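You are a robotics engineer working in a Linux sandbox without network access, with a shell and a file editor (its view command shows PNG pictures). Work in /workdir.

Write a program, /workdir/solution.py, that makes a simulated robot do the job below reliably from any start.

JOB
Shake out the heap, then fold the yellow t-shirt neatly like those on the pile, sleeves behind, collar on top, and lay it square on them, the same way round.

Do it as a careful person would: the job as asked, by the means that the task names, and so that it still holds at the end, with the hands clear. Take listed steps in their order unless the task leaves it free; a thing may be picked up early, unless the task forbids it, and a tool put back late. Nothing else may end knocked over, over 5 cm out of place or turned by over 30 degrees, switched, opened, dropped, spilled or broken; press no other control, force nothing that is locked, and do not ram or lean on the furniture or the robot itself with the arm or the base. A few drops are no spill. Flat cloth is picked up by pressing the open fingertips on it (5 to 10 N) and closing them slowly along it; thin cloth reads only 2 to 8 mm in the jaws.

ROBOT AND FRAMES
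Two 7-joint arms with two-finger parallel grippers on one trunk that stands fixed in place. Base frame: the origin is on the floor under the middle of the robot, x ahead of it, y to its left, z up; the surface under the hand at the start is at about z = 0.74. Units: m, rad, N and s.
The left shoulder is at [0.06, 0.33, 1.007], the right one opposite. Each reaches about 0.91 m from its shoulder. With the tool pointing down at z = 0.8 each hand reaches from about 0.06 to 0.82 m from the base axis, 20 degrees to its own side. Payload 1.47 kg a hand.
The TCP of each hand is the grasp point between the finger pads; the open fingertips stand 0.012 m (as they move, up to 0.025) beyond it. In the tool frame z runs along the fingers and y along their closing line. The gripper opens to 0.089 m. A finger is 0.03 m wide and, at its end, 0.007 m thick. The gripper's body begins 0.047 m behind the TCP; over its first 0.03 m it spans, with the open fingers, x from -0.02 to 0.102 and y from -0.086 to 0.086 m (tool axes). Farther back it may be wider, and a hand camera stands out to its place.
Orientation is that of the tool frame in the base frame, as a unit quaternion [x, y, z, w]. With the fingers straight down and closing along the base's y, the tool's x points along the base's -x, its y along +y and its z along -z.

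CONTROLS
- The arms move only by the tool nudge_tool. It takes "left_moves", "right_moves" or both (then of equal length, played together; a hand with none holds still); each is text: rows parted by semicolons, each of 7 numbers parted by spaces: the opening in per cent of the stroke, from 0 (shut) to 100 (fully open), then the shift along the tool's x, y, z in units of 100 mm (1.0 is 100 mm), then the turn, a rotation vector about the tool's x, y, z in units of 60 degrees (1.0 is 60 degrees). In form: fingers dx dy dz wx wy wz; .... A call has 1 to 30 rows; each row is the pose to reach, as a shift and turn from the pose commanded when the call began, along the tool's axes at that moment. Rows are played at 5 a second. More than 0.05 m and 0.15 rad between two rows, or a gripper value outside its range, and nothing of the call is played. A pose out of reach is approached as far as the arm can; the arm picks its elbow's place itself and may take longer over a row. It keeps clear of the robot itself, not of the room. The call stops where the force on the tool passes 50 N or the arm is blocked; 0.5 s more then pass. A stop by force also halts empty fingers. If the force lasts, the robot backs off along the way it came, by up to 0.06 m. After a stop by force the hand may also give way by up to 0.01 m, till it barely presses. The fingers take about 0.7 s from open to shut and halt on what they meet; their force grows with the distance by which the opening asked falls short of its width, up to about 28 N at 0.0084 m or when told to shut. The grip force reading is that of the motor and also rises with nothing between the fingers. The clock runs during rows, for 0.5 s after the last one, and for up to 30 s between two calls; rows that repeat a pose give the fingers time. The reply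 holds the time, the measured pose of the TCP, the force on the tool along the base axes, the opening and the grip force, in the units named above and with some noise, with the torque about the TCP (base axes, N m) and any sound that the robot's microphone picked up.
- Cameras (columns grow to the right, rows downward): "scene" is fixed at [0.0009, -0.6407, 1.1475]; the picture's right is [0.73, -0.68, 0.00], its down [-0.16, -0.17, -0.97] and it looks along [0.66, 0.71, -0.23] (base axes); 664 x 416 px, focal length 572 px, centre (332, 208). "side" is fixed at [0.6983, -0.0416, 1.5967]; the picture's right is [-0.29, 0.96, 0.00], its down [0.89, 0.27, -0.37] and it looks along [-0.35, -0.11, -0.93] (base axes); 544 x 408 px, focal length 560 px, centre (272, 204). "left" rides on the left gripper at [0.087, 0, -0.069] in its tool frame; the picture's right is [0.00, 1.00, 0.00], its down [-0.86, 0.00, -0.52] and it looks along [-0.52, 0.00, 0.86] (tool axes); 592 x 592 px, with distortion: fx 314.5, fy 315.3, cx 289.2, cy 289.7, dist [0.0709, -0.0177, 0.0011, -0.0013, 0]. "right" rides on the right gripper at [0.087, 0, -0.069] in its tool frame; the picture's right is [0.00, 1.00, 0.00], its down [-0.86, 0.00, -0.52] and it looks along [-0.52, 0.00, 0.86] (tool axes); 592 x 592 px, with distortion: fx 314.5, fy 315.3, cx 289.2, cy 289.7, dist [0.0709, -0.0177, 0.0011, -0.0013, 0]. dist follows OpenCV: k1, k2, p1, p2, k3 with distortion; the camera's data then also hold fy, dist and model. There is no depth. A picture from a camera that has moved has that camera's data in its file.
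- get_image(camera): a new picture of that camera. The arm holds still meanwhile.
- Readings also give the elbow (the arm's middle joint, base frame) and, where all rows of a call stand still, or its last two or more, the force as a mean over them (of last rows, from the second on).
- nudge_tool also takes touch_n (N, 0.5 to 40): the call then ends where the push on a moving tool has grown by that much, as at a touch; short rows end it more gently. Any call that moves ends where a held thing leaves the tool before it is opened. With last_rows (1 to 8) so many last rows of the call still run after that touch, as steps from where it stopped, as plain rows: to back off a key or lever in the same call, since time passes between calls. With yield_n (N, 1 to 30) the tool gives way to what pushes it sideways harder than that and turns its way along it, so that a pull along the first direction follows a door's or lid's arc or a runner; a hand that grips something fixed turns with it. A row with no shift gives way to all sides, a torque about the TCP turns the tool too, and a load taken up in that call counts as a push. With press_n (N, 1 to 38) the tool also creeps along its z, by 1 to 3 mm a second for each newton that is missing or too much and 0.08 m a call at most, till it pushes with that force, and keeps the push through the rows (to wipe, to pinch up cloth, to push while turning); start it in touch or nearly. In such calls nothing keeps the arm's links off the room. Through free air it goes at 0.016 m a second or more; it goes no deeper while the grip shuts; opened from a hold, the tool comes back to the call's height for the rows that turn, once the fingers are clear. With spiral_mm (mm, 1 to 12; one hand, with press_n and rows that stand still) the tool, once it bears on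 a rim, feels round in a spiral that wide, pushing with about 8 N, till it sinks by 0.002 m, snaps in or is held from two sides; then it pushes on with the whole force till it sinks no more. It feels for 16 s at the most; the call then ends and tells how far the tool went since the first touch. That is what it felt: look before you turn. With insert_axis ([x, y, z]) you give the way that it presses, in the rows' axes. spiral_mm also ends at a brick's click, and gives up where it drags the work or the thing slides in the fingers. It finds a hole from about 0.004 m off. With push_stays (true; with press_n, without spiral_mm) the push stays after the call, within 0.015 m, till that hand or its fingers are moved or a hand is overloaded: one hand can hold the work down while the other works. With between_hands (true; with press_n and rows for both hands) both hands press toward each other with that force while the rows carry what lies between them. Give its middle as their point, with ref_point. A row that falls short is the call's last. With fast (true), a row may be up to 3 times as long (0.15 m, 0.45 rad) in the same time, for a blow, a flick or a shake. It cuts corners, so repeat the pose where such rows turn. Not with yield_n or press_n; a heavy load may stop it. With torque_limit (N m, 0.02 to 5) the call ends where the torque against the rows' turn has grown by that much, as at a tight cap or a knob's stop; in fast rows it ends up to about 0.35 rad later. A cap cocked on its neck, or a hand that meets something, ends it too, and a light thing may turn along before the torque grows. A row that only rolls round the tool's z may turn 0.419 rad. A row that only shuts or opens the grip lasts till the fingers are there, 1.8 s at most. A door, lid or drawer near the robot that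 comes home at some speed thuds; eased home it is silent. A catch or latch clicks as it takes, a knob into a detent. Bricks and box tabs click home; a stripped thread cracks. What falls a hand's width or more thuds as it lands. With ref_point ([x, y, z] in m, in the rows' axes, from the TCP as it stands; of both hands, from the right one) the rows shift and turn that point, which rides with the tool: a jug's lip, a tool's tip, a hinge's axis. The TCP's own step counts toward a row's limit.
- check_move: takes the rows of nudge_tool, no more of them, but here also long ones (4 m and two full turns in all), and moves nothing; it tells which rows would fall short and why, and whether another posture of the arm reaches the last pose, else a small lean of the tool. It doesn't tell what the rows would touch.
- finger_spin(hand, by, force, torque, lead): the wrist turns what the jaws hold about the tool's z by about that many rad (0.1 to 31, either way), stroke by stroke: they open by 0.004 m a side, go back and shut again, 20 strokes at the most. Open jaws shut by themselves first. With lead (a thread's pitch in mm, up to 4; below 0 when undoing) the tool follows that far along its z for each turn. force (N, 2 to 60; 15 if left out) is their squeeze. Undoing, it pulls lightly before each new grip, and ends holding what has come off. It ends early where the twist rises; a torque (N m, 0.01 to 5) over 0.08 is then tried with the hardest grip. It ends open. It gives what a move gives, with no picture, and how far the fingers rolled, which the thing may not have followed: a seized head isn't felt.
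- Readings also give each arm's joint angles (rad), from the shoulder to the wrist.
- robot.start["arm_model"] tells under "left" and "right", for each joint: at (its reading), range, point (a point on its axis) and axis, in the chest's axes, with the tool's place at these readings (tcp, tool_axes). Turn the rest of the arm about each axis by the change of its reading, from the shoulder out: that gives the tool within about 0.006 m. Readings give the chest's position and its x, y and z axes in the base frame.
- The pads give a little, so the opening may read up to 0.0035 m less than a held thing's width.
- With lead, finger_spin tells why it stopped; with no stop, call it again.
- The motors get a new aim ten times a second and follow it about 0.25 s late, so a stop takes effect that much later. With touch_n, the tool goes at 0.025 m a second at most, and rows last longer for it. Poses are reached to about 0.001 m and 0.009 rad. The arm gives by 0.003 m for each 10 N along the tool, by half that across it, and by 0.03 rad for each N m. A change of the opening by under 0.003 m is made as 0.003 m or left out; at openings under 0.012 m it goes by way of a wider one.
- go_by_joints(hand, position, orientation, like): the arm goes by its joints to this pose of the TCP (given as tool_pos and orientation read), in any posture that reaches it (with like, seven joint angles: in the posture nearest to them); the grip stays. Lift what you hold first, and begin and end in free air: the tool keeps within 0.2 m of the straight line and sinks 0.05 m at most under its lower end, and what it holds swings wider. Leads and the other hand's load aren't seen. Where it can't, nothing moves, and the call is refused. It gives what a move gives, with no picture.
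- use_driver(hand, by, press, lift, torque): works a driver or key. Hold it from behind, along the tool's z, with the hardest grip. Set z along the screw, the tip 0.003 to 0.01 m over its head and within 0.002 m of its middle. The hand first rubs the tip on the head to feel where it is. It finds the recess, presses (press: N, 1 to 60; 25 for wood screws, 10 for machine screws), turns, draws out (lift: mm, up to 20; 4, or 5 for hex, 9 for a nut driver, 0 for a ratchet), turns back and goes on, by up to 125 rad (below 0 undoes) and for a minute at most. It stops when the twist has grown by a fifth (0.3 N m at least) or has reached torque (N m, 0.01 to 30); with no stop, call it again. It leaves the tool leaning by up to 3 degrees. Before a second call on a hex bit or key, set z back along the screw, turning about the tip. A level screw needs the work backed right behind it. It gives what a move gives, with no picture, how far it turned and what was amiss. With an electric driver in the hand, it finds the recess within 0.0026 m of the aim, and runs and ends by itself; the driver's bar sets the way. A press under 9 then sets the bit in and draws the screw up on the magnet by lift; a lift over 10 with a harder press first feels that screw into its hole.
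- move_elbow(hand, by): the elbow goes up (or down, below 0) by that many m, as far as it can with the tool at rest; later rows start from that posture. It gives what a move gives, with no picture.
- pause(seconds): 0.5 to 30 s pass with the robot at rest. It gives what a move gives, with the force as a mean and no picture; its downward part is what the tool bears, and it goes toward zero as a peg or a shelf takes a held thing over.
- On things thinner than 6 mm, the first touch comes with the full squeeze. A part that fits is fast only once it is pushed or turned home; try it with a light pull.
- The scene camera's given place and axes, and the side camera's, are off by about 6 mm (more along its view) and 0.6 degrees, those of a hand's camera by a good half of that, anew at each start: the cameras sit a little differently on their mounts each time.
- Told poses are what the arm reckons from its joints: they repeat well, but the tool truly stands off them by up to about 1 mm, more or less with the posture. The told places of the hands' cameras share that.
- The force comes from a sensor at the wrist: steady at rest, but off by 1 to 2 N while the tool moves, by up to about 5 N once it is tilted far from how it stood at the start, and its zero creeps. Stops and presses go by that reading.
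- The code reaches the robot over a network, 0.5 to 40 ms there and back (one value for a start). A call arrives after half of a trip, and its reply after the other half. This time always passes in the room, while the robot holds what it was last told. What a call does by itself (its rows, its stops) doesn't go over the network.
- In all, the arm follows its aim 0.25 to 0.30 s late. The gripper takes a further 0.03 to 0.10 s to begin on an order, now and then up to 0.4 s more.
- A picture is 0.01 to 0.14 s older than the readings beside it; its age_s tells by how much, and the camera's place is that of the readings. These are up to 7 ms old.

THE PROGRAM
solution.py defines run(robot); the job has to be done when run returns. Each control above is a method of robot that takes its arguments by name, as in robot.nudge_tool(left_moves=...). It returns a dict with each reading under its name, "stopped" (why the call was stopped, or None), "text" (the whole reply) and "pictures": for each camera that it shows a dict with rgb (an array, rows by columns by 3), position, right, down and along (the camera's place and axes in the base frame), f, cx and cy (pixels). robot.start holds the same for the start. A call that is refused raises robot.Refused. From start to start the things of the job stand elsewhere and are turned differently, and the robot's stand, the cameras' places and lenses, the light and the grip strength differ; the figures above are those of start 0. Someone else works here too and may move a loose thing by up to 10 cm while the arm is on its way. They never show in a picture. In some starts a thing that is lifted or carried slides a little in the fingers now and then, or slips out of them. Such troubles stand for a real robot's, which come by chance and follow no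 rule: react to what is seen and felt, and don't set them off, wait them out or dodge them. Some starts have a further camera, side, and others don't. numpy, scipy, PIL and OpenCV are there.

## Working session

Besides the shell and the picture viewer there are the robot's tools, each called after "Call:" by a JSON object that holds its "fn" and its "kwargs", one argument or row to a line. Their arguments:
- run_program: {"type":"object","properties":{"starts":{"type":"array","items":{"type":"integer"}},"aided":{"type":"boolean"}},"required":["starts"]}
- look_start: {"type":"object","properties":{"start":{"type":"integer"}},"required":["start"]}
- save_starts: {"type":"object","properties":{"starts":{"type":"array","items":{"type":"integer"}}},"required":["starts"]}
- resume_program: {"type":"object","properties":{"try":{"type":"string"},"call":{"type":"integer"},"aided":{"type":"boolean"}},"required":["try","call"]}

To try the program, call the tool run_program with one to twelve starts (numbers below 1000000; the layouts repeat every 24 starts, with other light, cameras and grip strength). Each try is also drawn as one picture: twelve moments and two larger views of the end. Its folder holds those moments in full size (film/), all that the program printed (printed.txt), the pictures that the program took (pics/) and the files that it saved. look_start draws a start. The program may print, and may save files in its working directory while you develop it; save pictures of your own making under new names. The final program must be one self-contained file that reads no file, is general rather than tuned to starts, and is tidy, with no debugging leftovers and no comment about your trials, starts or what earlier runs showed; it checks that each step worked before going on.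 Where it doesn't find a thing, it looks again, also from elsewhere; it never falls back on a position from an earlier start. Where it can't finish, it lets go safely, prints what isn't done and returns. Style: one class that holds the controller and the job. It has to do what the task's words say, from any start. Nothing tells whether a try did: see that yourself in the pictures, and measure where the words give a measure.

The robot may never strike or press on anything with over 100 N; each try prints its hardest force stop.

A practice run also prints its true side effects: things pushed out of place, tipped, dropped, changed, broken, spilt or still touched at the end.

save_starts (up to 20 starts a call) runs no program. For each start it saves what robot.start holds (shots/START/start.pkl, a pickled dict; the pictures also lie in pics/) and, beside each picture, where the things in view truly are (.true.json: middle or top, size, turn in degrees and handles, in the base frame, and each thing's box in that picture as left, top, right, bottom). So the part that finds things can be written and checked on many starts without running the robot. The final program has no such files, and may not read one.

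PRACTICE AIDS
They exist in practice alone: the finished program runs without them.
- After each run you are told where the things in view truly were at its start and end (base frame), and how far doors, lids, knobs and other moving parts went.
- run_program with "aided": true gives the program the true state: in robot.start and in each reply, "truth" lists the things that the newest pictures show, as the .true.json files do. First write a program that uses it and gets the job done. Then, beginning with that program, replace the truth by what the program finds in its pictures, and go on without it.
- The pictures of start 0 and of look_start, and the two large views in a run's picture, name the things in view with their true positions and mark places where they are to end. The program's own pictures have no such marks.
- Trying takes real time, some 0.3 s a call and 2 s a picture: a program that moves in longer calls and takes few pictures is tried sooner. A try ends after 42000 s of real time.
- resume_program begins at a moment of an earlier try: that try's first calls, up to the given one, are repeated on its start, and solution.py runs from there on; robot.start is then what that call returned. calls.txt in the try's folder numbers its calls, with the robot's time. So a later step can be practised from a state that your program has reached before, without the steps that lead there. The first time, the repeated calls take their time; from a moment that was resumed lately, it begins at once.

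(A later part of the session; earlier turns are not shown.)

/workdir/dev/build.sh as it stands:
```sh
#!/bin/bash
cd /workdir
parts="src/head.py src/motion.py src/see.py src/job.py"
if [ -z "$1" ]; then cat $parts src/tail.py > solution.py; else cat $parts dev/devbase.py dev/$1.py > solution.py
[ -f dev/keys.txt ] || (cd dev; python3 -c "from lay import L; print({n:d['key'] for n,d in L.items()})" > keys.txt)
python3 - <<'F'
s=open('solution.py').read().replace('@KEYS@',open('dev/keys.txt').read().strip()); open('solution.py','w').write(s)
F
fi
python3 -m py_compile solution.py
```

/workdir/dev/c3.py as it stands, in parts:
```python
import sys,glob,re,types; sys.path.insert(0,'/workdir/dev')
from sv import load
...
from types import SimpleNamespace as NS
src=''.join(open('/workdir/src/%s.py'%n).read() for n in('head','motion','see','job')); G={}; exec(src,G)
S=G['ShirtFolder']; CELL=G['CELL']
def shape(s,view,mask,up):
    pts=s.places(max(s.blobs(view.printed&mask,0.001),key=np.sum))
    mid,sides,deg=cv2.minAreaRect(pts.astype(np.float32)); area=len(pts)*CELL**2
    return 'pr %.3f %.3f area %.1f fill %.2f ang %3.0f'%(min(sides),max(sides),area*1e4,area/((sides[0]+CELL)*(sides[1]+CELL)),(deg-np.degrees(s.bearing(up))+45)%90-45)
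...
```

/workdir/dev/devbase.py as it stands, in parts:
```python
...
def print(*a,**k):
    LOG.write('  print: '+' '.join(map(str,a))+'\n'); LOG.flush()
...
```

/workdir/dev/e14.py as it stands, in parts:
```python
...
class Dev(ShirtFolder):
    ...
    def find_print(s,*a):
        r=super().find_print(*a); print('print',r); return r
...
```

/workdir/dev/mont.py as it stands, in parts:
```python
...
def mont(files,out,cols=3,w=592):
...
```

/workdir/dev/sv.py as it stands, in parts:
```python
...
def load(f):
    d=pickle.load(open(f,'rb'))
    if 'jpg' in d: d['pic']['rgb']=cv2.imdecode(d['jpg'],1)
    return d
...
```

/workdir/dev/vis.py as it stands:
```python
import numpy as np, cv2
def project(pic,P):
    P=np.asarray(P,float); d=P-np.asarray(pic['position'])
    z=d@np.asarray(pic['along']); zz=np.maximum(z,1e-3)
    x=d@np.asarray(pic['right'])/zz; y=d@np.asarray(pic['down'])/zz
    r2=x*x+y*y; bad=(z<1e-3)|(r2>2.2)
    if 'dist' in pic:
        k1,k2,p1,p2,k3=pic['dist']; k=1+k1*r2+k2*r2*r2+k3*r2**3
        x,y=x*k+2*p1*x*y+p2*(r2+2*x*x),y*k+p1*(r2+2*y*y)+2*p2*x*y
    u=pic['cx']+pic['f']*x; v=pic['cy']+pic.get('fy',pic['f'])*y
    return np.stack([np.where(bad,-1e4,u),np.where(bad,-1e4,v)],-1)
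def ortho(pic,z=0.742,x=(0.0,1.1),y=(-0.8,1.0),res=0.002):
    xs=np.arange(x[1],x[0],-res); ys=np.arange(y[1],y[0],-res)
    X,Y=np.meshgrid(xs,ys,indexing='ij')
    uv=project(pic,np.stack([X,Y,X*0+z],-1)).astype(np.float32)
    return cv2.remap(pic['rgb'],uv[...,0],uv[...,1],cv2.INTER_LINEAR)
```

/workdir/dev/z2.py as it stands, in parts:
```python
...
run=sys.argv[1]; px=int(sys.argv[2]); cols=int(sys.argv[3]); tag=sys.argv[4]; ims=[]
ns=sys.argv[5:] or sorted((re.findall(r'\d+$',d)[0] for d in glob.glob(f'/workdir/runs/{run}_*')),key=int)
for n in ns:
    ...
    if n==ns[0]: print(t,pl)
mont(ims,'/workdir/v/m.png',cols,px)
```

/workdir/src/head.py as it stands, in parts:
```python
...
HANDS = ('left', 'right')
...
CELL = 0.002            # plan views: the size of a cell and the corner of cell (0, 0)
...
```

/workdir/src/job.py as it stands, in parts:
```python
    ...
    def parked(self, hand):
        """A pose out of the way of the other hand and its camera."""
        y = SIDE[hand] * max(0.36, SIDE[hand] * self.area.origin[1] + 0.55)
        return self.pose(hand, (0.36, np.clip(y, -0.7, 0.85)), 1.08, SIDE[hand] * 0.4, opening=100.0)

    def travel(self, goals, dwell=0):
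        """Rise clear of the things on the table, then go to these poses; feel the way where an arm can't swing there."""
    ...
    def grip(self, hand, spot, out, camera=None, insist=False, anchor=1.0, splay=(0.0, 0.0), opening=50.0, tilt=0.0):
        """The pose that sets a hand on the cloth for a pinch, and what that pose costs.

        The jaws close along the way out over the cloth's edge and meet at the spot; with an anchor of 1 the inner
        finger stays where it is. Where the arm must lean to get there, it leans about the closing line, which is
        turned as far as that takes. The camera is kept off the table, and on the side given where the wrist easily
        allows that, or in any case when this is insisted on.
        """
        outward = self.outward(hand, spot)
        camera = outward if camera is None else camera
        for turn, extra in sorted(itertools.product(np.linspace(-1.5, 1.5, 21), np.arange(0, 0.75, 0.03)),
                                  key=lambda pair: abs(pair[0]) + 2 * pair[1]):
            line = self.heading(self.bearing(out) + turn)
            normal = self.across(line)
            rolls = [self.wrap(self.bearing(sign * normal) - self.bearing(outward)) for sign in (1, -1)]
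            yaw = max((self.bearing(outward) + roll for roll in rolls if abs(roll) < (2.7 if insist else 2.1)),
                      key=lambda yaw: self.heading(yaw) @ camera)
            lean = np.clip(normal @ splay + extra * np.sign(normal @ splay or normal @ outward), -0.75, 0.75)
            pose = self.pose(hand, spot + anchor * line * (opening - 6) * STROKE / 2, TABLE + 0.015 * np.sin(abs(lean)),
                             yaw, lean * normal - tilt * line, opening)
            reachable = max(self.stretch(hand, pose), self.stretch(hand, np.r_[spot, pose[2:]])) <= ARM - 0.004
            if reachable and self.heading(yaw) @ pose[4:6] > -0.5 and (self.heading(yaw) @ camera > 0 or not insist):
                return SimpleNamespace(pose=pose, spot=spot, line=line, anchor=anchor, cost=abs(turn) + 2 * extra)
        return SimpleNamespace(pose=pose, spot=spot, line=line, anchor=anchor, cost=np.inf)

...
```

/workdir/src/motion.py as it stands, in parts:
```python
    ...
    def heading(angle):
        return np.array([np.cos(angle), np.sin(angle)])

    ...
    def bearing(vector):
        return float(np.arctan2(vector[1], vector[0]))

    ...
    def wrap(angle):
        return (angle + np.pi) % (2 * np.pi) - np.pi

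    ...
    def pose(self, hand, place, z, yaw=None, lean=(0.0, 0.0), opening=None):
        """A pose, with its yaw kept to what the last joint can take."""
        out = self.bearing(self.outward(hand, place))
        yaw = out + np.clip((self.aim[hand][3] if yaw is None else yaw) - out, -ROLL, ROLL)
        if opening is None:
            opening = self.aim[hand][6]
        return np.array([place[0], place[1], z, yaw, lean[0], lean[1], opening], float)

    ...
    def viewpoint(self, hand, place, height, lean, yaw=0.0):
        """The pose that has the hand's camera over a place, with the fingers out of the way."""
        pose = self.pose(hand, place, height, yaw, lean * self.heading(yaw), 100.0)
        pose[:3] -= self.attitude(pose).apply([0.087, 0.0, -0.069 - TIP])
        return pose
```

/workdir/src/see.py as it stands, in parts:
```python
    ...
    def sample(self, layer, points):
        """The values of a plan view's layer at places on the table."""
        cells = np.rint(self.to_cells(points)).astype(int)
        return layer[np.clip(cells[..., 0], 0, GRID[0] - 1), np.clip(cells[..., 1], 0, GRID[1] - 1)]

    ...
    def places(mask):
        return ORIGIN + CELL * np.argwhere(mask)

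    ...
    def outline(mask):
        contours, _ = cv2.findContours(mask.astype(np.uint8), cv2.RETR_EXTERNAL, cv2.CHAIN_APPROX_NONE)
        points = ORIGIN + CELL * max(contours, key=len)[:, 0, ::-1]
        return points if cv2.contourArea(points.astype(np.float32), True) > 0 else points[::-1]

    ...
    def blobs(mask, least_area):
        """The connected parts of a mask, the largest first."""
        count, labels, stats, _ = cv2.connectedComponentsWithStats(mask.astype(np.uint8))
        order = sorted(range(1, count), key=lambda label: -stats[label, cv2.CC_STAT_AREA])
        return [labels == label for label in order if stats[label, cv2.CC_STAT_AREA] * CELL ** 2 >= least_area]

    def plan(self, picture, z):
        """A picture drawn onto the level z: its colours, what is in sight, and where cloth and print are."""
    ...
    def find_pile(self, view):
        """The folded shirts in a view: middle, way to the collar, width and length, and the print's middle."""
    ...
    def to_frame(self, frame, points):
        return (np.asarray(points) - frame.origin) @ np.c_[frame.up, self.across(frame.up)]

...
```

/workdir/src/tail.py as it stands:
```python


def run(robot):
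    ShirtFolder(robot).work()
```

```bash
cd /workdir && python3 - <<'E'
def sub(path, old, new):
    s=open(path).read(); assert s.count(old)==1,(path,old,s.count(old)); open(path,'w').write(s.replace(old,new))
J='src/job.py'
sub(J,'''        camera = outward if camera is None else camera
''','''        wanted = 0.0 if camera is None else self.wrap(self.bearing(camera) - self.bearing(outward))
''')
sub(J,'''            yaw = max((self.bearing(outward) + roll for roll in rolls if abs(roll) < (2.7 if insist else 2.1)),
                      key=lambda yaw: self.heading(yaw) @ camera)
''','''            roll = max((roll for roll in rolls if abs(roll) < (2.7 if insist else 2.1)), key=lambda roll: np.cos(roll - wanted))
            yaw = self.bearing(outward) + roll
''')
sub(J,'''(self.heading(yaw) @ camera > 0 or not insist)''','''(abs(roll - wanted) < 0.8 or not insist)''')
E
bash dev/build.sh e14 && cd dev && time OMP_NUM_THREADS=1 python3 fake.py 19 8 13 0 2>&1 | cut -c1-170; grep -n "note" mock.py | cut -c1-260
```

```text
19 t=279 calls=152 clear=-0.000 [119, 120, 121, 143, 144, 145, 146] area (array([0.36, 0.2 ]), 0)
  print: DRAG [0.45 0.2 ] [0.44 0.15] 0.18
  print: DRAG [0.69 0.2 ] [0.7  0.12] -0.28
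  print: sgrip left 0 spot [0.408 0.056] lean -0.29 turn 0.60 dist 0.72 
  print: sgrip right 0 spot [0.409 -0.053] lean 0.57 turn -0.45 dist 0.79 inward
  print: DRAG [0.46 0.15] [0.48 0.2 ] -3.2
8 t=275 calls=150 clear=0.000 [117, 141, 142, 143, 144, 145] area (array([0.35, 0.54]), -20)
  print: DRAG [0.43 0.51] [0.42 0.42] 0.36
  print: DRAG [0.68 0.43] [0.65 0.3 ] -0.51
  print: sgrip left 0 spot [0.403 0.068] lean -0.07 turn -0.75 dist 0.67 
  print: sgrip right 0 spot [0.410 -0.059] lean 0.66 turn 0.00 dist 0.82 inward
  print: DRAG [0.44 0.41] [0.45 0.34] -3.14
13 t=283 calls=154 clear=0.002 [145, 146, 147, 148] area (array([0.36, 0.03]), 0)
  print: DRAG [0.45 0.03] [0.43 0.  ] 0.11
  print: DRAG [0.68 0.03] [0.69 0.  ] -0.11
  print: sgrip left 0 spot [0.408 0.057] lean -0.36 turn 0.45 dist 0.74 
  print: sgrip right 0 spot [0.407 -0.058] lean 0.29 turn -0.60 dist 0.74 
  print: DRAG [0.44 0.  ] [0.48 0.03] -3.3
0 t=250 calls=132 clear=0.002 [123, 124, 125, 126] area (array([0.33, 0.06]), 0)
  print: sgrip left 0 spot [0.409 0.060] lean -0.24 turn 0.45 dist 0.71 
  print: sgrip right 0 spot [0.410 -0.056] lean 0.38 turn -0.60 dist 0.76 
  print: DRAG [0.44 0.06] [0.45 0.06] -3.3
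15:        s.t=0; s.gap={h:0.089 for h in s.arm}; s.nshot=0; s.minclear=9; s.calls=0; s.note=[]
43:            if c<0.02: s.note.append((s.calls,round(c,3)))
real	0m14.675s
user	0m26.767s
sys	0m0.464s
```

```bash
cd /workdir && cat > dev/e16.py <<'E'
KEYS=@KEYS@
class Dev(ShirtFolder):
    def work(s):
        s.travel({h:s.parked(h) for h in HANDS})
        sw=s.swing
        s.swing=lambda h,p: False
        print(s.travel({'left':s.viewpoint('left',(0.5,0.1),1.3,0.5),'right':s.parked('right')},2))
        print(s.travel({'left':s.pose('left',(0.6,0.1),0.95,1.8,opening=50.0)}))
        s.swing=sw
        s.travel({h:s.parked(h) for h in HANDS})
        print(s.travel({'left':s.pose('left',(0.687,-0.083),0.9,-0.1,opening=50.0),'right':s.pose('right',(0.58,-0.1),0.9,0.2,opening=50.0)}))
        print(s.travel({'right':s.parked('right'),'left':s.viewpoint('left',(0.5,0.1),1.3,0.5)},2))
        print(s.travel({h:s.parked(h) for h in HANDS}))
E
bash dev/build.sh e16
```

```text
(no output)
```

Call:
{"fn": "run_program", "kwargs": {
  "starts": [192],
  "aided": true
}}

```text
start 192: the program ran to its end; ended at 77 s after 16 calls; force stops 0; side effects: none; picture: runs/025_start192/film.png
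truly, at the start (base frame, m): yellow painting t-shirt middle [0.581, -0.052, 0.772], its own corners (two of the hem, then the upper outer ends) [[0.66, -0.063, 0.741], [0.587, -0.057, 0.741], [0.551, 0.054, 0.741], [0.621, -0.138, 0.741]], the middle of its top edge [0.503, -0.015, 0.745], 21% lying open; folded yellow t-shirt middle [0.646, -0.321, 0.771], turned -99.0 degrees; folded yellow t-shirt middle [0.656, -0.324, 0.75], turned -101.0 degrees
truly, at the end (base frame, m): yellow painting t-shirt middle [0.581, -0.052, 0.772], its own corners (two of the hem, then the upper outer ends) [[0.66, -0.063, 0.741], [0.587, -0.057, 0.741], [0.551, 0.054, 0.741], [0.621, -0.138, 0.741]], the middle of its top edge [0.503, -0.015, 0.745], 21% lying open; white wavy ring middle [0.59, -0.567, 0.745], turned -38.0 degrees
```

```bash
cd /workdir && cut -c1-230 runs/025_start192/log.txt
```

```text
[1 3.5|7]   . go_by 1 {'hand': 'left', 'like': '[-0.633 0.300 0.000 1.800 0.000 1.100 -0.233]'} L[0.360 0.551 1.104] F[0.0, -0.3, -0.1] g0.0888/0 q(-0.6 -0.4 -0.0 2.0 -0.0 1.5 -0.2)
[2 6.6|14]   . go_by 1 {'hand': 'right', 'like': '[-0.633 0.300 0.000 1.800 0.000 1.100 -0.233]'} R[0.360 -0.550 1.104] F[0.1, 0.1, 0.0] g0.0888/0 q(-0.6 -0.4 -0.0 2.0 -0.0 1.5 -0.2)
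[3 7.4|16]   . nudge 1 {'fast': True} L[0.360 0.550 1.105] F[0.1, -0.5, 0.2] g0.0888/0 q(-0.6 -0.4 -0.0 2.0 -0.0 1.5 -0.2) R[0.361 -0.549 1.105] F[0.2, 0.2, -0.2] g0.0888/0 q(-0.6 -0.3 -0.0 2.0 -0.0 1.5 -0.2)
[4 27.1|53]   . nudge 13 {'touch_n': 10} L[0.458 0.100 1.198] F[-0.2, -1.4, -0.9] g0.0888/0 q(-0.4 -0.5 0.7 1.9 0.2 1.2 0.3) R[0.360 -0.550 1.104] F[0.1, 0.1, 0.0] g0.0888/0 q(-0.6 -0.3 -0.0 2.0 0.0 1.5 -0.2)
  print: True
[5 38.2|76]   . nudge 15 {'touch_n': 10} L[0.600 0.101 0.974] F[0.1, -0.1, -0.1] g0.0440/0 q(-1.9 -0.7 2.0 1.5 0.6 1.4 1.8)
  print: True
[6 41.3|83]   . go_by 1 {'hand': 'left', 'like': '[-0.633 0.300 0.000 1.800 0.000 1.100 -0.233]'} L[0.359 0.550 1.104] F[-0.3, -0.3, 0.0] g0.0440/0 q(-0.6 -0.4 -0.0 2.0 -0.0 1.5 -0.2)
[7 42.6|86]   . nudge 1 {'fast': True} L[0.360 0.550 1.105] F[-0.2, -0.2, 0.1] g0.0888/0 q(-0.6 -0.4 -0.0 2.0 -0.0 1.5 -0.2) R[0.360 -0.550 1.105] F[0.0, 0.2, 0.1] g0.0888/0 q(-0.6 -0.3 -0.0 2.0 -0.0 1.5 -0.2)
[8 44.9|91]   . go_by 1 {'hand': 'left', 'like': '[0.582 0.300 0.000 1.800 0.000 1.100 0.482]'} L[0.682 -0.081 0.924] F[0.0, -0.6, 0.1] g0.0888/0 q(0.6 0.9 0.0 0.8 -0.0 1.2 0.5)
[9 44.9|92]   >> refused go_by_joints right it found no way there; nothing moved
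[10 44.9|92]   >> refused go_by_joints right it found no way there; nothing moved
[11 67.1|137]   . nudge 13 {'touch_n': 10} L[0.690 -0.071 0.923] F[-0.5, -0.9, -0.1] g0.0440/0 q(0.2 1.2 1.2 0.7 -1.1 1.4 0.8) R[0.568 -0.131 0.938] F[-0.2, 0.1, -0.1] g0.0448/0 q(-0.1 0.3 0.6 1.8 -0.2 1.1 0.4)
[11 67.1|137]   >> stopped in row 13 (right hand): the force on the tool changed by as much as was asked (hand on the other arm); the commanded pose now lies on the row's line, as far along as the tool got
  print: False
[12 69.3|141]   . go_by 1 {'hand': 'right', 'like': '[-0.633 0.300 0.000 1.800 0.000 1.100 -0.233]'} R[0.361 -0.549 1.105] F[0.2, 0.1, 0.1] g0.0448/0 q(-0.6 -0.4 0.0 2.0 0.0 1.5 -0.2)
[13 71.8|147]   . go_by 1 {'hand': 'left', 'like': '[0.691 0.300 0.000 1.800 0.000 1.100 0.691]'} L[0.456 0.100 1.198] F[0.0, -1.6, -0.7] g0.0440/0 q(0.7 -0.3 -0.0 1.9 -0.3 1.2 0.7)
[14 73.7|150]   . nudge 3 {'fast': True} L[0.457 0.100 1.198] F[-0.2, -1.6, -0.7] g0.0888/0 q(0.7 -0.3 -0.0 1.9 -0.3 1.2 0.7) R[0.360 -0.551 1.105] F[0.2, 0.1, 0.2] g0.0888/0 q(-0.6 -0.4 0.0 2.0 0.0 1.5 -0.2)
  print: True
[15 76.0|156]   . go_by 1 {'hand': 'left', 'like': '[-0.633 0.300 0.000 1.800 0.000 1.100 -0.233]'} L[0.360 0.550 1.105] F[-0.1, -0.4, 0.0] g0.0888/0 q(-0.6 -0.4 -0.0 2.0 -0.0 1.5 -0.2)
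[16 76.7|158]   . nudge 1 {'fast': True} L[0.360 0.550 1.105] F[-0.2, -0.5, 0.2] g0.0888/0 q(-0.6 -0.3 -0.0 2.0 0.0 1.5 -0.2) R[0.359 -0.550 1.105] F[0.0, 0.0, 0.1] g0.0888/0 q(-0.6 -0.4 0.0 2.0 0.0 1.5 -0.2)
  print: True
[16 76.7|158] end
```

```bash
cd /workdir && bash dev/build.sh && wc -l solution.py && python3 -m pyflakes solution.py 2>&1 | head; awk 'length>140' solution.py | wc -l; cp solution.py dev/clean_026.py
```

```text
1109 solution.py
python3.13: No module named pyflakes
2
```

Call:
{"fn": "run_program", "kwargs": {
  "starts": [216,217,218,219,220,221,222,223,224,225,226,227]
}}

```text
start 216: the program ran to its end; ended at 302 s after 159 calls; force stops 0; side effects: none; picture: runs/026_start216/film.png
truly, at the start (base frame, m): yellow painting t-shirt middle [0.581, -0.053, 0.772], its own corners (two of the hem, then the upper outer ends) [[0.66, -0.063, 0.741], [0.587, -0.057, 0.741], [0.551, 0.054, 0.741], [0.621, -0.139, 0.741]], the middle of its top edge [0.503, -0.015, 0.745], 21% lying open
truly, at the end (base frame, m): yellow painting t-shirt middle [0.633, -0.318, 0.795], its own corners (two of the hem, then the upper outer ends) [[0.717, -0.296, 0.791], [0.701, -0.347, 0.792], [0.618, -0.36, 0.79], [0.636, -0.314, 0.793]], the middle of its top edge [0.75, -0.323, 0.783], 28% lying open; white wavy ring middle [0.59, -0.568, 0.745], turned -38.0 degrees

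start 217: the program ran to its end; ended at 308 s after 167 calls; force stops 0; side effects: none; picture: runs/026_start217/film.png
truly, at the start (base frame, m): yellow painting t-shirt middle [0.463, 0.067, 0.772], its own corners (two of the hem, then the upper outer ends) [[0.542, 0.062, 0.741], [0.469, 0.063, 0.741], [0.426, 0.172, 0.741], [0.508, -0.016, 0.741]], the middle of its top edge [0.382, 0.1, 0.745], 21% lying open; folded yellow t-shirt middle [0.613, -0.133, 0.771], turned -107.0 degrees; folded yellow t-shirt middle [0.623, -0.132, 0.75], turned -109.0 degrees
truly, at the end (base frame, m): yellow painting t-shirt middle [0.597, -0.126, 0.796], its own corners (two of the hem, then the upper outer ends) [[0.672, -0.121, 0.792], [0.646, -0.163, 0.795], [0.633, -0.115, 0.794], [0.604, -0.114, 0.801]], the middle of its top edge [0.713, -0.147, 0.783], 27% lying open; white wavy ring middle [0.54, -0.367, 0.745], turned -38.0 degrees; orange wavy ring middle [0.54, -0.492, 0.745], turned -97.0 degrees

start 218: the program ran to its end; ended at 317 s after 173 calls; force stops 0; side effects: none; picture: runs/026_start218/film.png
truly, at the start (base frame, m): yellow painting t-shirt middle [0.519, 0.293, 0.772], its own corners (two of the hem, then the upper outer ends) [[0.594, 0.268, 0.741], [0.524, 0.287, 0.741], [0.508, 0.403, 0.741], [0.542, 0.201, 0.741]], the middle of its top edge [0.449, 0.344, 0.745], 21% lying open; folded yellow t-shirt middle [0.654, 0.011, 0.771], turned -114.0 degrees; folded yellow t-shirt middle [0.664, 0.016, 0.75], turned -116.0 degrees; white wavy ring middle [0.54, -0.217, 0.745], turned -38.0 degrees; white wavy ring middle [0.66, -0.217, 0.745], turned -83.0 degrees
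truly, at the end (base frame, m): yellow painting t-shirt middle [0.636, 0.021, 0.796], its own corners (two of the hem, then the upper outer ends) [[0.723, 0.015, 0.791], [0.707, -0.033, 0.791], [0.603, 0.02, 0.795], [0.618, 0.039, 0.792]], the middle of its top edge [0.749, -0.025, 0.783], 28% lying open; orange wavy ring middle [0.54, -0.342, 0.745], turned -97.0 degrees; white wavy ring middle [0.54, -0.217, 0.745], turned -38.0 degrees

start 219: the program ran to its end; ended at 350 s after 185 calls; force stops 0; side effects: none; picture: runs/026_start219/film.png
truly, at the start (base frame, m): yellow painting t-shirt middle [0.519, 0.137, 0.772], its own corners (two of the hem, then the upper outer ends) [[0.593, 0.109, 0.741], [0.523, 0.131, 0.741], [0.513, 0.247, 0.741], [0.538, 0.044, 0.741]], the middle of its top edge [0.451, 0.191, 0.745], 20% lying open; folded yellow t-shirt middle [0.655, -0.157, 0.771], turned -93.0 degrees; folded yellow t-shirt middle [0.665, -0.158, 0.75], turned -96.0 degrees; white wavy ring middle [0.59, -0.368, 0.745], turned -38.0 degrees
truly, at the end (base frame, m): yellow painting t-shirt middle [0.637, -0.157, 0.796], its own corners (two of the hem, then the upper outer ends) [[0.705, -0.129, 0.79], [0.703, -0.174, 0.792], [0.628, -0.163, 0.796], [0.633, -0.122, 0.796]], the middle of its top edge [0.76, -0.158, 0.783], 27% lying open; white wavy ring middle [0.59, -0.368, 0.745], turned -38.0 degrees; orange wavy ring middle [0.59, -0.493, 0.745], turned -97.0 degrees

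start 220: the program ran to its end; ended at 309 s after 171 calls; force stops 0; side effects: none; picture: runs/026_start220/film.png
truly, at the start (base frame, m): yellow painting t-shirt middle [0.56, 0.101, 0.772], its own corners (two of the hem, then the upper outer ends) [[0.639, 0.108, 0.741], [0.567, 0.097, 0.741], [0.508, 0.198, 0.741], [0.618, 0.025, 0.741]], the middle of its top edge [0.476, 0.12, 0.745], 21% lying open; folded yellow t-shirt middle [0.505, -0.189, 0.771], turned -89.0 degrees; folded yellow t-shirt middle [0.515, -0.185, 0.75], turned -92.0 degrees; white wavy ring middle [0.54, -0.418, 0.745], turned -38.0 degrees
truly, at the end (base frame, m): yellow painting t-shirt middle [0.492, -0.187, 0.796], its own corners (two of the hem, then the upper outer ends) [[0.57, -0.165, 0.79], [0.565, -0.216, 0.792], [0.51, -0.163, 0.794], [0.489, -0.146, 0.793]], the middle of its top edge [0.601, -0.18, 0.783], 27% lying open; folded yellow t-shirt middle [0.505, -0.189, 0.771], turned -89.0 degrees; white wavy ring middle [0.54, -0.418, 0.745], turned -38.0 degrees; folded yellow t-shirt middle [0.515, -0.185, 0.75], turned -92.0 degrees; orange wavy ring middle [0.54, -0.543, 0.745], turned -97.0 degrees

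start 221: the program ran to its end; ended at 292 s after 156 calls; force stops 0; side effects: none; picture: runs/026_start221/film.png
truly, at the start (base frame, m): yellow painting t-shirt middle [0.483, 0.07, 0.772], its own corners (two of the hem, then the upper outer ends) [[0.562, 0.063, 0.741], [0.489, 0.066, 0.741], [0.448, 0.175, 0.741], [0.526, -0.014, 0.741]], the middle of its top edge [0.403, 0.105, 0.745], 21% lying open; folded yellow t-shirt middle [0.713, -0.182, 0.771], turned -107.0 degrees; folded yellow t-shirt middle [0.723, -0.18, 0.75], turned -110.0 degrees; white wavy ring middle [0.54, -0.417, 0.745], turned -38.0 degrees; white wavy ring middle [0.66, -0.417, 0.745], turned -83.0 degrees
truly, at the end (base frame, m): yellow painting t-shirt middle [0.698, -0.178, 0.797], its own corners (two of the hem, then the upper outer ends) [[0.782, -0.189, 0.799], [0.774, -0.223, 0.797], [0.69, -0.185, 0.796], [0.699, -0.147, 0.798]], the middle of its top edge [0.806, -0.192, 0.783], 25% lying open; white wavy ring middle [0.54, -0.417, 0.745], turned -38.0 degrees

start 222: the program ran to its end; ended at 325 s after 185 calls; force stops 0; side effects: none; picture: runs/026_start222/film.png
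truly, at the start (base frame, m): yellow painting t-shirt middle [0.581, 0.128, 0.772], its own corners (two of the hem, then the upper outer ends) [[0.657, 0.151, 0.741], [0.589, 0.126, 0.741], [0.51, 0.213, 0.741], [0.653, 0.066, 0.741]], the middle of its top edge [0.495, 0.13, 0.745], 20% lying open
truly, at the end (base frame, m): yellow painting t-shirt middle [0.701, -0.175, 0.796], its own corners (two of the hem, then the upper outer ends) [[0.776, -0.155, 0.789], [0.77, -0.203, 0.789], [0.699, -0.182, 0.786], [0.712, -0.169, 0.797]], the middle of its top edge [0.818, -0.172, 0.783], 25% lying open

start 223: the program ran to its end; ended at 291 s after 155 calls; force stops 0; side effects: none; picture: runs/026_start223/film.png
truly, at the start (base frame, m): yellow painting t-shirt middle [0.461, -0.027, 0.772], its own corners (two of the hem, then the upper outer ends) [[0.539, -0.035, 0.741], [0.467, -0.031, 0.741], [0.428, 0.079, 0.741], [0.502, -0.111, 0.741]], the middle of its top edge [0.382, 0.009, 0.745], 21% lying open; folded yellow t-shirt middle [0.655, -0.275, 0.771], turned -92.0 degrees; folded yellow t-shirt middle [0.665, -0.274, 0.75], turned -95.0 degrees
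truly, at the end (base frame, m): yellow painting t-shirt middle [0.641, -0.272, 0.796], its own corners (two of the hem, then the upper outer ends) [[0.72, -0.249, 0.796], [0.716, -0.299, 0.79], [0.637, -0.285, 0.794], [0.659, -0.241, 0.791]], the middle of its top edge [0.755, -0.284, 0.783], 26% lying open; white wavy ring middle [0.54, -0.517, 0.745], turned -38.0 degrees

start 224: the program ran to its end; ended at 340 s after 186 calls; force stops 0; side effects: none; picture: runs/026_start224/film.png
truly, at the start (base frame, m): yellow painting t-shirt middle [0.565, 0.359, 0.772], its own corners (two of the hem, then the upper outer ends) [[0.643, 0.375, 0.741], [0.573, 0.357, 0.741], [0.502, 0.45, 0.741], [0.631, 0.291, 0.741]], the middle of its top edge [0.479, 0.369, 0.745], 20% lying open; folded yellow t-shirt middle [0.538, 0.064, 0.771], turned -69.0 degrees; folded yellow t-shirt middle [0.546, 0.072, 0.75], turned -72.0 degrees; white wavy ring middle [0.59, -0.168, 0.745], turned -38.0 degrees; white wavy ring middle [0.71, -0.167, 0.745], turned -83.0 degrees
truly, at the end (base frame, m): yellow painting t-shirt middle [0.528, 0.062, 0.795], its own corners (two of the hem, then the upper outer ends) [[0.589, 0.1, 0.793], [0.596, 0.053, 0.79], [0.541, 0.042, 0.792], [0.537, 0.088, 0.799]], the middle of its top edge [0.624, 0.099, 0.783], 27% lying open; orange wavy ring middle [0.59, -0.293, 0.745], turned -97.0 degrees

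start 225: the program ran to its end; ended at 297 s after 155 calls; force stops 0; side effects: none; picture: runs/026_start225/film.png
truly, at the start (base frame, m): yellow painting t-shirt middle [0.579, -0.049, 0.772], its own corners (two of the hem, then the upper outer ends) [[0.655, -0.027, 0.741], [0.586, -0.051, 0.741], [0.509, 0.037, 0.741], [0.65, -0.112, 0.741]], the middle of its top edge [0.493, -0.045, 0.745], 20% lying open; folded yellow t-shirt middle [0.559, -0.308, 0.771], turned -75.0 degrees; folded yellow t-shirt middle [0.569, -0.295, 0.75], turned -78.0 degrees; white wavy ring middle [0.54, -0.517, 0.745], turned -38.0 degrees; white wavy ring middle [0.66, -0.517, 0.745], turned -83.0 degrees
truly, at the end (base frame, m): yellow painting t-shirt middle [0.541, -0.312, 0.796], its own corners (two of the hem, then the upper outer ends) [[0.608, -0.265, 0.793], [0.615, -0.322, 0.793], [0.529, -0.34, 0.795], [0.517, -0.282, 0.793]], the middle of its top edge [0.662, -0.29, 0.783], 29% lying open; white wavy ring middle [0.54, -0.517, 0.745], turned -38.0 degrees; folded yellow t-shirt middle [0.559, -0.308, 0.771], turned -75.0 degrees; folded yellow t-shirt middle [0.569, -0.295, 0.75], turned -78.0 degrees; orange wavy ring middle [0.54, -0.642, 0.745], turned -97.0 degrees

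start 226: the program ran to its end; ended at 312 s after 168 calls; force stops 0; side effects: none; picture: runs/026_start226/film.png
truly, at the start (base frame, m): yellow painting t-shirt middle [0.463, 0.297, 0.772], its own corners (two of the hem, then the upper outer ends) [[0.54, 0.278, 0.741], [0.469, 0.292, 0.741], [0.446, 0.406, 0.741], [0.493, 0.207, 0.741]], the middle of its top edge [0.39, 0.344, 0.745], 20% lying open; folded yellow t-shirt middle [0.602, 0.001, 0.771], turned -100.0 degrees; folded yellow t-shirt middle [0.612, -0.002, 0.75], turned -102.0 degrees; white wavy ring middle [0.54, -0.218, 0.745], turned -38.0 degrees; white wavy ring middle [0.66, -0.217, 0.745], turned -83.0 degrees
truly, at the end (base frame, m): yellow painting t-shirt middle [0.591, 0.012, 0.795], its own corners (two of the hem, then the upper outer ends) [[0.68, 0.018, 0.791], [0.664, -0.019, 0.789], [0.604, 0.019, 0.794], [0.606, 0.043, 0.796]], the middle of its top edge [0.702, -0.008, 0.783], 26% lying open; orange wavy ring middle [0.54, -0.343, 0.745], turned -97.0 degrees; white wavy ring middle [0.54, -0.218, 0.745], turned -38.0 degrees; basket floor middle [0.605, -0.483, 0.76], turned -90.0 degrees

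start 227: the program ran to its end; ended at 311 s after 169 calls; force stops 0; side effects: none; picture: runs/026_start227/film.png
truly, at the start (base frame, m): yellow painting t-shirt middle [0.529, -0.003, 0.772], its own corners (two of the hem, then the upper outer ends) [[0.608, -0.001, 0.741], [0.535, -0.007, 0.741], [0.483, 0.098, 0.741], [0.581, -0.082, 0.741]], the middle of its top edge [0.446, 0.022, 0.745], 21% lying open; folded yellow t-shirt middle [0.59, -0.236, 0.771], turned -73.0 degrees; folded yellow t-shirt middle [0.6, -0.225, 0.75], turned -76.0 degrees; white wavy ring middle [0.59, -0.467, 0.745], turned -38.0 degrees
truly, at the end (base frame, m): yellow painting t-shirt middle [0.575, -0.245, 0.795], its own corners (two of the hem, then the upper outer ends) [[0.629, -0.191, 0.792], [0.65, -0.251, 0.789], [0.585, -0.274, 0.797], [0.581, -0.217, 0.789]], the middle of its top edge [0.68, -0.211, 0.783], 28% lying open; folded yellow t-shirt middle [0.59, -0.236, 0.771], turned -73.0 degrees; white wavy ring middle [0.59, -0.467, 0.745], turned -38.0 degrees; folded yellow t-shirt middle [0.6, -0.225, 0.75], turned -76.0 degrees
```

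```bash
cd /workdir; ls runs/026_start216 runs/026_start216/film; ls runs/026_start216/pics | tail -6; cat runs/026_start*/printed.txt; tail -12 runs/026_start216/calls.txt | cut -c1-200; f=$(ls runs/026_start216/pics/*.json | tail -1); cat $f; grep -n "def ortho" -A14 dev/vis.py
```

```text
runs/026_start216:
calls.txt
film
film.png
pics
printed.txt
solution.py

runs/026_start216/film:
00_0s.png
01_21s.png
02_37s.png
03_64s.png
04_85s.png
05_102s.png
06_125s.png
07_150s.png
08_178s.png
09_225s.png
10_266s.png
11_302s.png
169_left.json
169_left.png
174_right.json
174_right.png
191_right.json
191_right.png
148 279.1 s nudge_tool
149 282.3 s nudge_tool
150 284.7 s nudge_tool
151 287.8 s nudge_tool
152 290.4 s nudge_tool
153 292.6 s nudge_tool
154 295.0 s go_by_joints
155 296.5 s go_by_joints
156 297.7 s nudge_tool
157 297.7 s get_image
158 299.9 s go_by_joints
159 301.5 s nudge_tool
{"position": [0.6453, -0.3182, 1.2184], "right": [0.0051, -1.0, 0.0035], "down": [-0.9552, -0.0038, 0.2959], "along": [-0.2959, -0.0048, -0.9552], "f": 314.5, "cx": 289.2, "cy": 289.7, "fy": 315.3, "dist": [0.0709, -0.0177, 0.0011, -0.0013, 0], "model": "radial", "age_s": 0.042}12:def ortho(pic,z=0.742,x=(0.0,1.1),y=(-0.8,1.0),res=0.002):
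13-    xs=np.arange(x[1],x[0],-res); ys=np.arange(y[1],y[0],-res)
14-    X,Y=np.meshgrid(xs,ys,indexing='ij')
15-    uv=project(pic,np.stack([X,Y,X*0+z],-1)).astype(np.float32)
16-    return cv2.remap(pic['rgb'],uv[...,0],uv[...,1],cv2.INTER_LINEAR)
```

```bash
cd /workdir && cat > dev/ev.py <<'E'
# ev.py run [starts]: end states of clean runs, in the frame of the pile as seen just before
import sys,glob,re,json; sys.path.insert(0,'/workdir/dev')
import numpy as np, cv2
from vis import ortho; from mont import mont
from types import SimpleNamespace as NS
src=''.join(open('/workdir/src/%s.py'%n).read() for n in('head','motion','see','job')); G={}; exec(src,G)
S=G['ShirtFolder']; CELL=G['CELL']; px=440
def pic(f):
    p={k:(np.array(v) if isinstance(v,list) else v) for k,v in json.load(open(f)).items()}; p['rgb']=cv2.imread(f[:-4]+'png')[:,:,::-1].copy(); return p
run=sys.argv[1]; ims=[]
for n in sys.argv[2:] or sorted((re.findall(r'\d+$',d)[0] for d in glob.glob(f'/workdir/runs/{run}_*')),key=int):
    fs=sorted(glob.glob(f'/workdir/runs/{run}_start{n}/pics/*_right.json')); a,b=pic(fs[-2]),pic(fs[-1])
    s=S.__new__(S); s.near_edge,s.left_edge=0.2,1.0
    ps=s.find_pile(s.plan(a,0.782))
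    if not ps: print(n,'no pile'); continue
    s.pile=P=min(ps,key=lambda p:np.linalg.norm(p.centre-a['position'][:2])); c=P.centre; ang=np.degrees(s.bearing(P.up))
    v=s.plan(b,0.795); m=[k for k in s.blobs(v.cloth,0.018) if s.sample(k,c)][0]; F=NS(origin=c,up=P.up)
    o=s.to_frame(F,s.outline(m)); mark,sq=s.find_print(v,m); mk=s.to_frame(F,mark)-s.to_frame(F,P.mark)
    pts=s.places(v.printed&m); deg=cv2.minAreaRect(pts.astype(np.float32))[2]
    print(n,'pics',len(fs),'beyond nominal: collar %.3f fold %.3f left %.3f right %.3f'%(o[:,0].max()-.1145,-o[:,0].min()-.1145,o[:,1].max()-.0945,-o[:,1].min()-.0945),'print off %.3f %.3f fill %.2f ang %.0f'%(*mk,sq,(deg-ang+45)%90-45))
    R=0.22; res=0.3/px; o=ortho(b,0.795,(c[0]-R,c[0]+R),(c[1]-R,c[1]+R),res)[:,:,::-1].copy(); h=o.shape[0]/2
    M=cv2.getRotationMatrix2D((h,h),-ang,1); M[:,2]+=px/2-h; o=cv2.warpAffine(o,M,(px,px),flags=cv2.INTER_CUBIC)
    g=cv2.cvtColor(o,cv2.COLOR_BGR2LAB); g[...,0]=cv2.createCLAHE(1.5,(3,3)).apply(g[...,0]); o=cv2.cvtColor(g,cv2.COLOR_LAB2BGR)
    w,h=0.0945/res,0.1145/res; cv2.rectangle(o,(int(px/2-w),int(px/2-h)),(int(px/2+w),int(px/2+h)),(0,0,255),1)
    cv2.putText(o,n,(5,14),0,0.5,(0,0,255),1); ims.append(o)
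mont(ims,'/workdir/v/m.png',4,px)
E
python3 dev/ev.py 026
```

```text
216 pics 7 beyond nominal: collar 0.003 fold 0.002 left 0.007 right 0.003 print off 0.013 0.003 fill 0.92 ang 3
217 pics 7 beyond nominal: collar 0.006 fold 0.009 left -0.006 right -0.002 print off 0.013 0.008 fill 0.85 ang 5
218 pics 7 beyond nominal: collar -0.002 fold 0.003 left 0.006 right 0.009 print off 0.005 0.002 fill 0.89 ang 1
219 pics 7 beyond nominal: collar 0.005 fold 0.007 left -0.002 right 0.003 print off 0.014 -0.001 fill 0.89 ang 2
220 pics 7 beyond nominal: collar -0.001 fold 0.000 left -0.001 right 0.002 print off 0.010 0.000 fill 0.89 ang 0
221 pics 7 beyond nominal: collar -0.010 fold -0.001 left -0.005 right -0.006 print off 0.002 0.002 fill 0.88 ang 6
222 pics 7 beyond nominal: collar 0.003 fold -0.001 left -0.004 right -0.004 print off 0.018 0.002 fill 0.89 ang 2
223 pics 7 beyond nominal: collar 0.000 fold 0.004 left 0.001 right -0.005 print off 0.013 -0.004 fill 0.89 ang -2
224 pics 7 beyond nominal: collar 0.009 fold 0.001 left -0.004 right 0.002 print off 0.019 0.012 fill 0.90 ang 4
225 pics 7 beyond nominal: collar 0.001 fold 0.008 left 0.009 right 0.007 print off 0.011 -0.007 fill 0.87 ang -5
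226 pics 7 beyond nominal: collar -0.003 fold 0.002 left 0.002 right -0.007 print off 0.006 0.011 fill 0.89 ang -2
227 pics 7 beyond nominal: collar -0.006 fold 0.006 left -0.004 right 0.009 print off 0.017 -0.007 fill 0.91 ang -4
```

View /workdir/v/m.png

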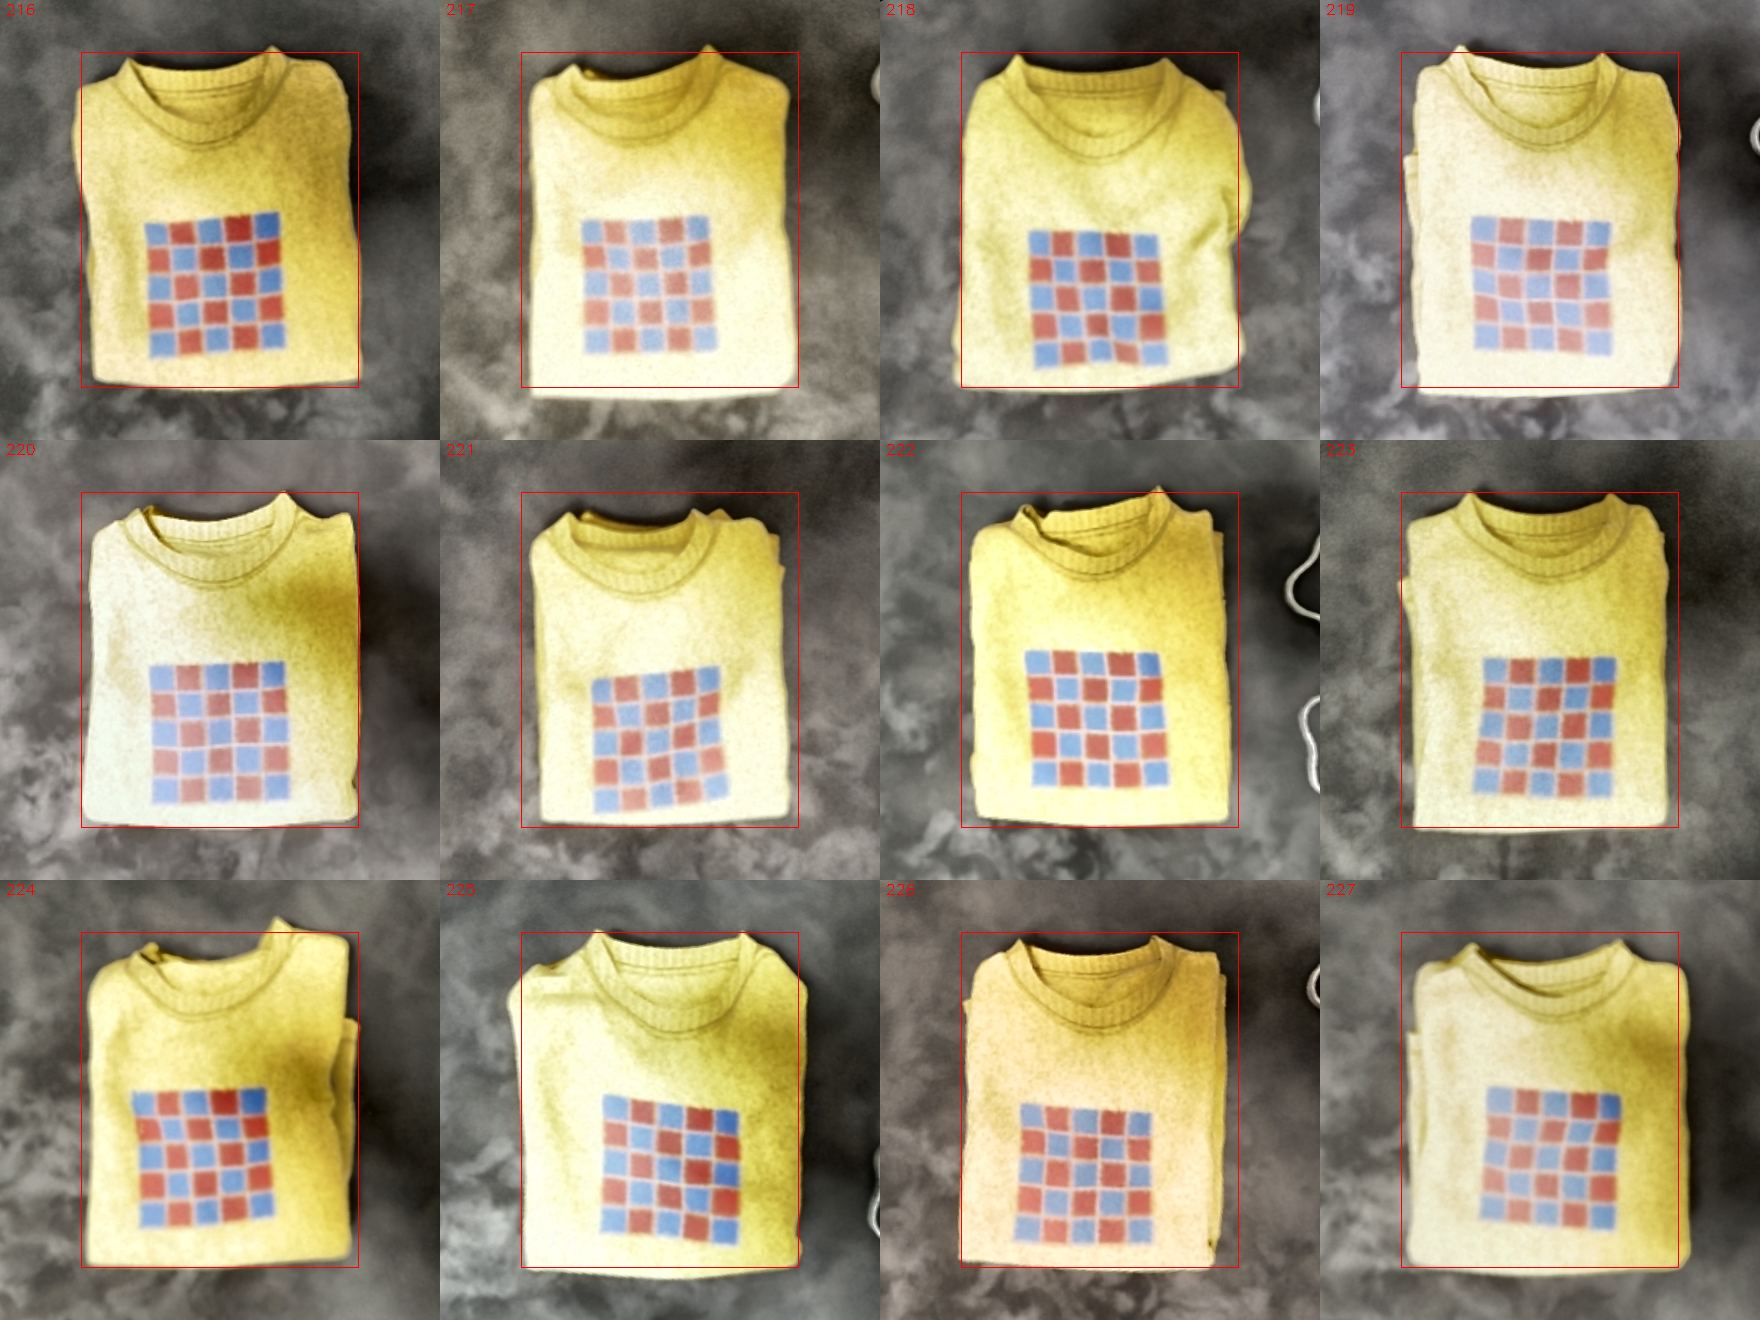

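View /workdir/runs/026_start224/film.png

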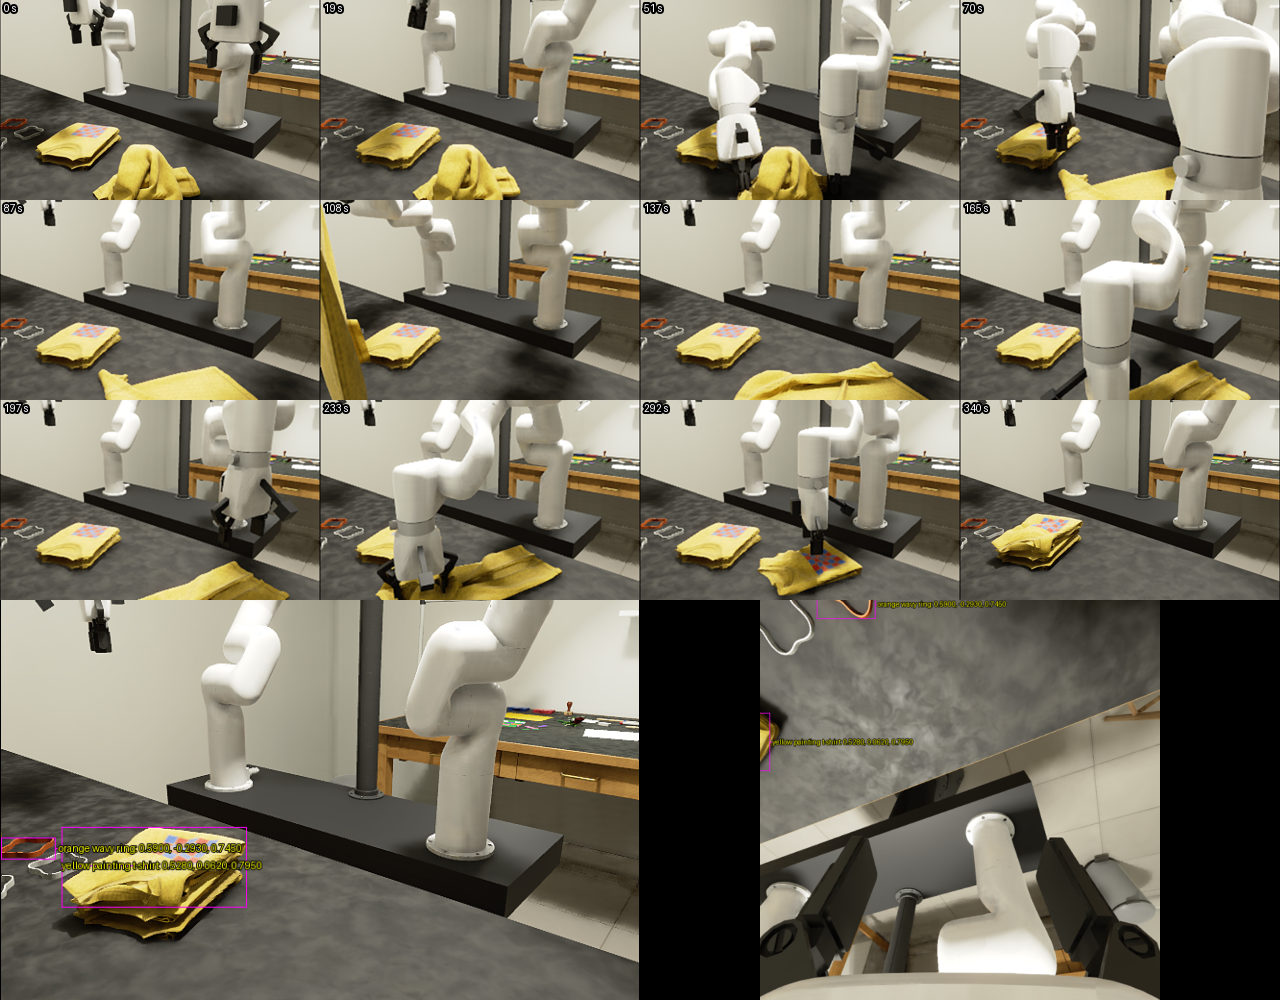

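```bash
cd /workdir && cat > dev/ev2.py <<'E'
import sys,glob,re; sys.path.insert(0,'/workdir/dev')
import numpy as np, cv2
run=sys.argv[1]; ims=[]
for n in sys.argv[2:] or sorted((re.findall(r'\d+$',d)[0] for d in glob.glob(f'/workdir/runs/{run}_*')),key=int):
    im=cv2.imread(sorted(glob.glob(f'/workdir/runs/{run}_start{n}/film/*.png'))[-1]); b,g,r=np.moveaxis(im.astype(int),-1,0)
    m=cv2.morphologyEx(np.uint8((g-b>45)&(g>0.8*r)&(r>0.9*g)),cv2.MORPH_CLOSE,np.ones((9,9))); k,l,st,c=cv2.connectedComponentsWithStats(m)
    if k<2: continue
    x,y,w,h,_=st[1+np.argmax(st[1:,4])]; s=440/(1.25*max(w,h*4/3)); M=np.array([[s,0,220-s*(x+w/2)],[0,s,165-s*(y+h/2)]])
    o=cv2.warpAffine(im,M,(440,330),flags=cv2.INTER_CUBIC); cv2.putText(o,n,(5,14),0,0.5,(0,0,255),1); ims.append(o)
ims+=[0*ims[0]]*(-len(ims)%4)
cv2.imwrite('/workdir/v/m.png',np.vstack([np.hstack(ims[i:i+4]) for i in range(0,len(ims),4)]))
E
python3 dev/ev2.py 026
```

```text
(no output)
```

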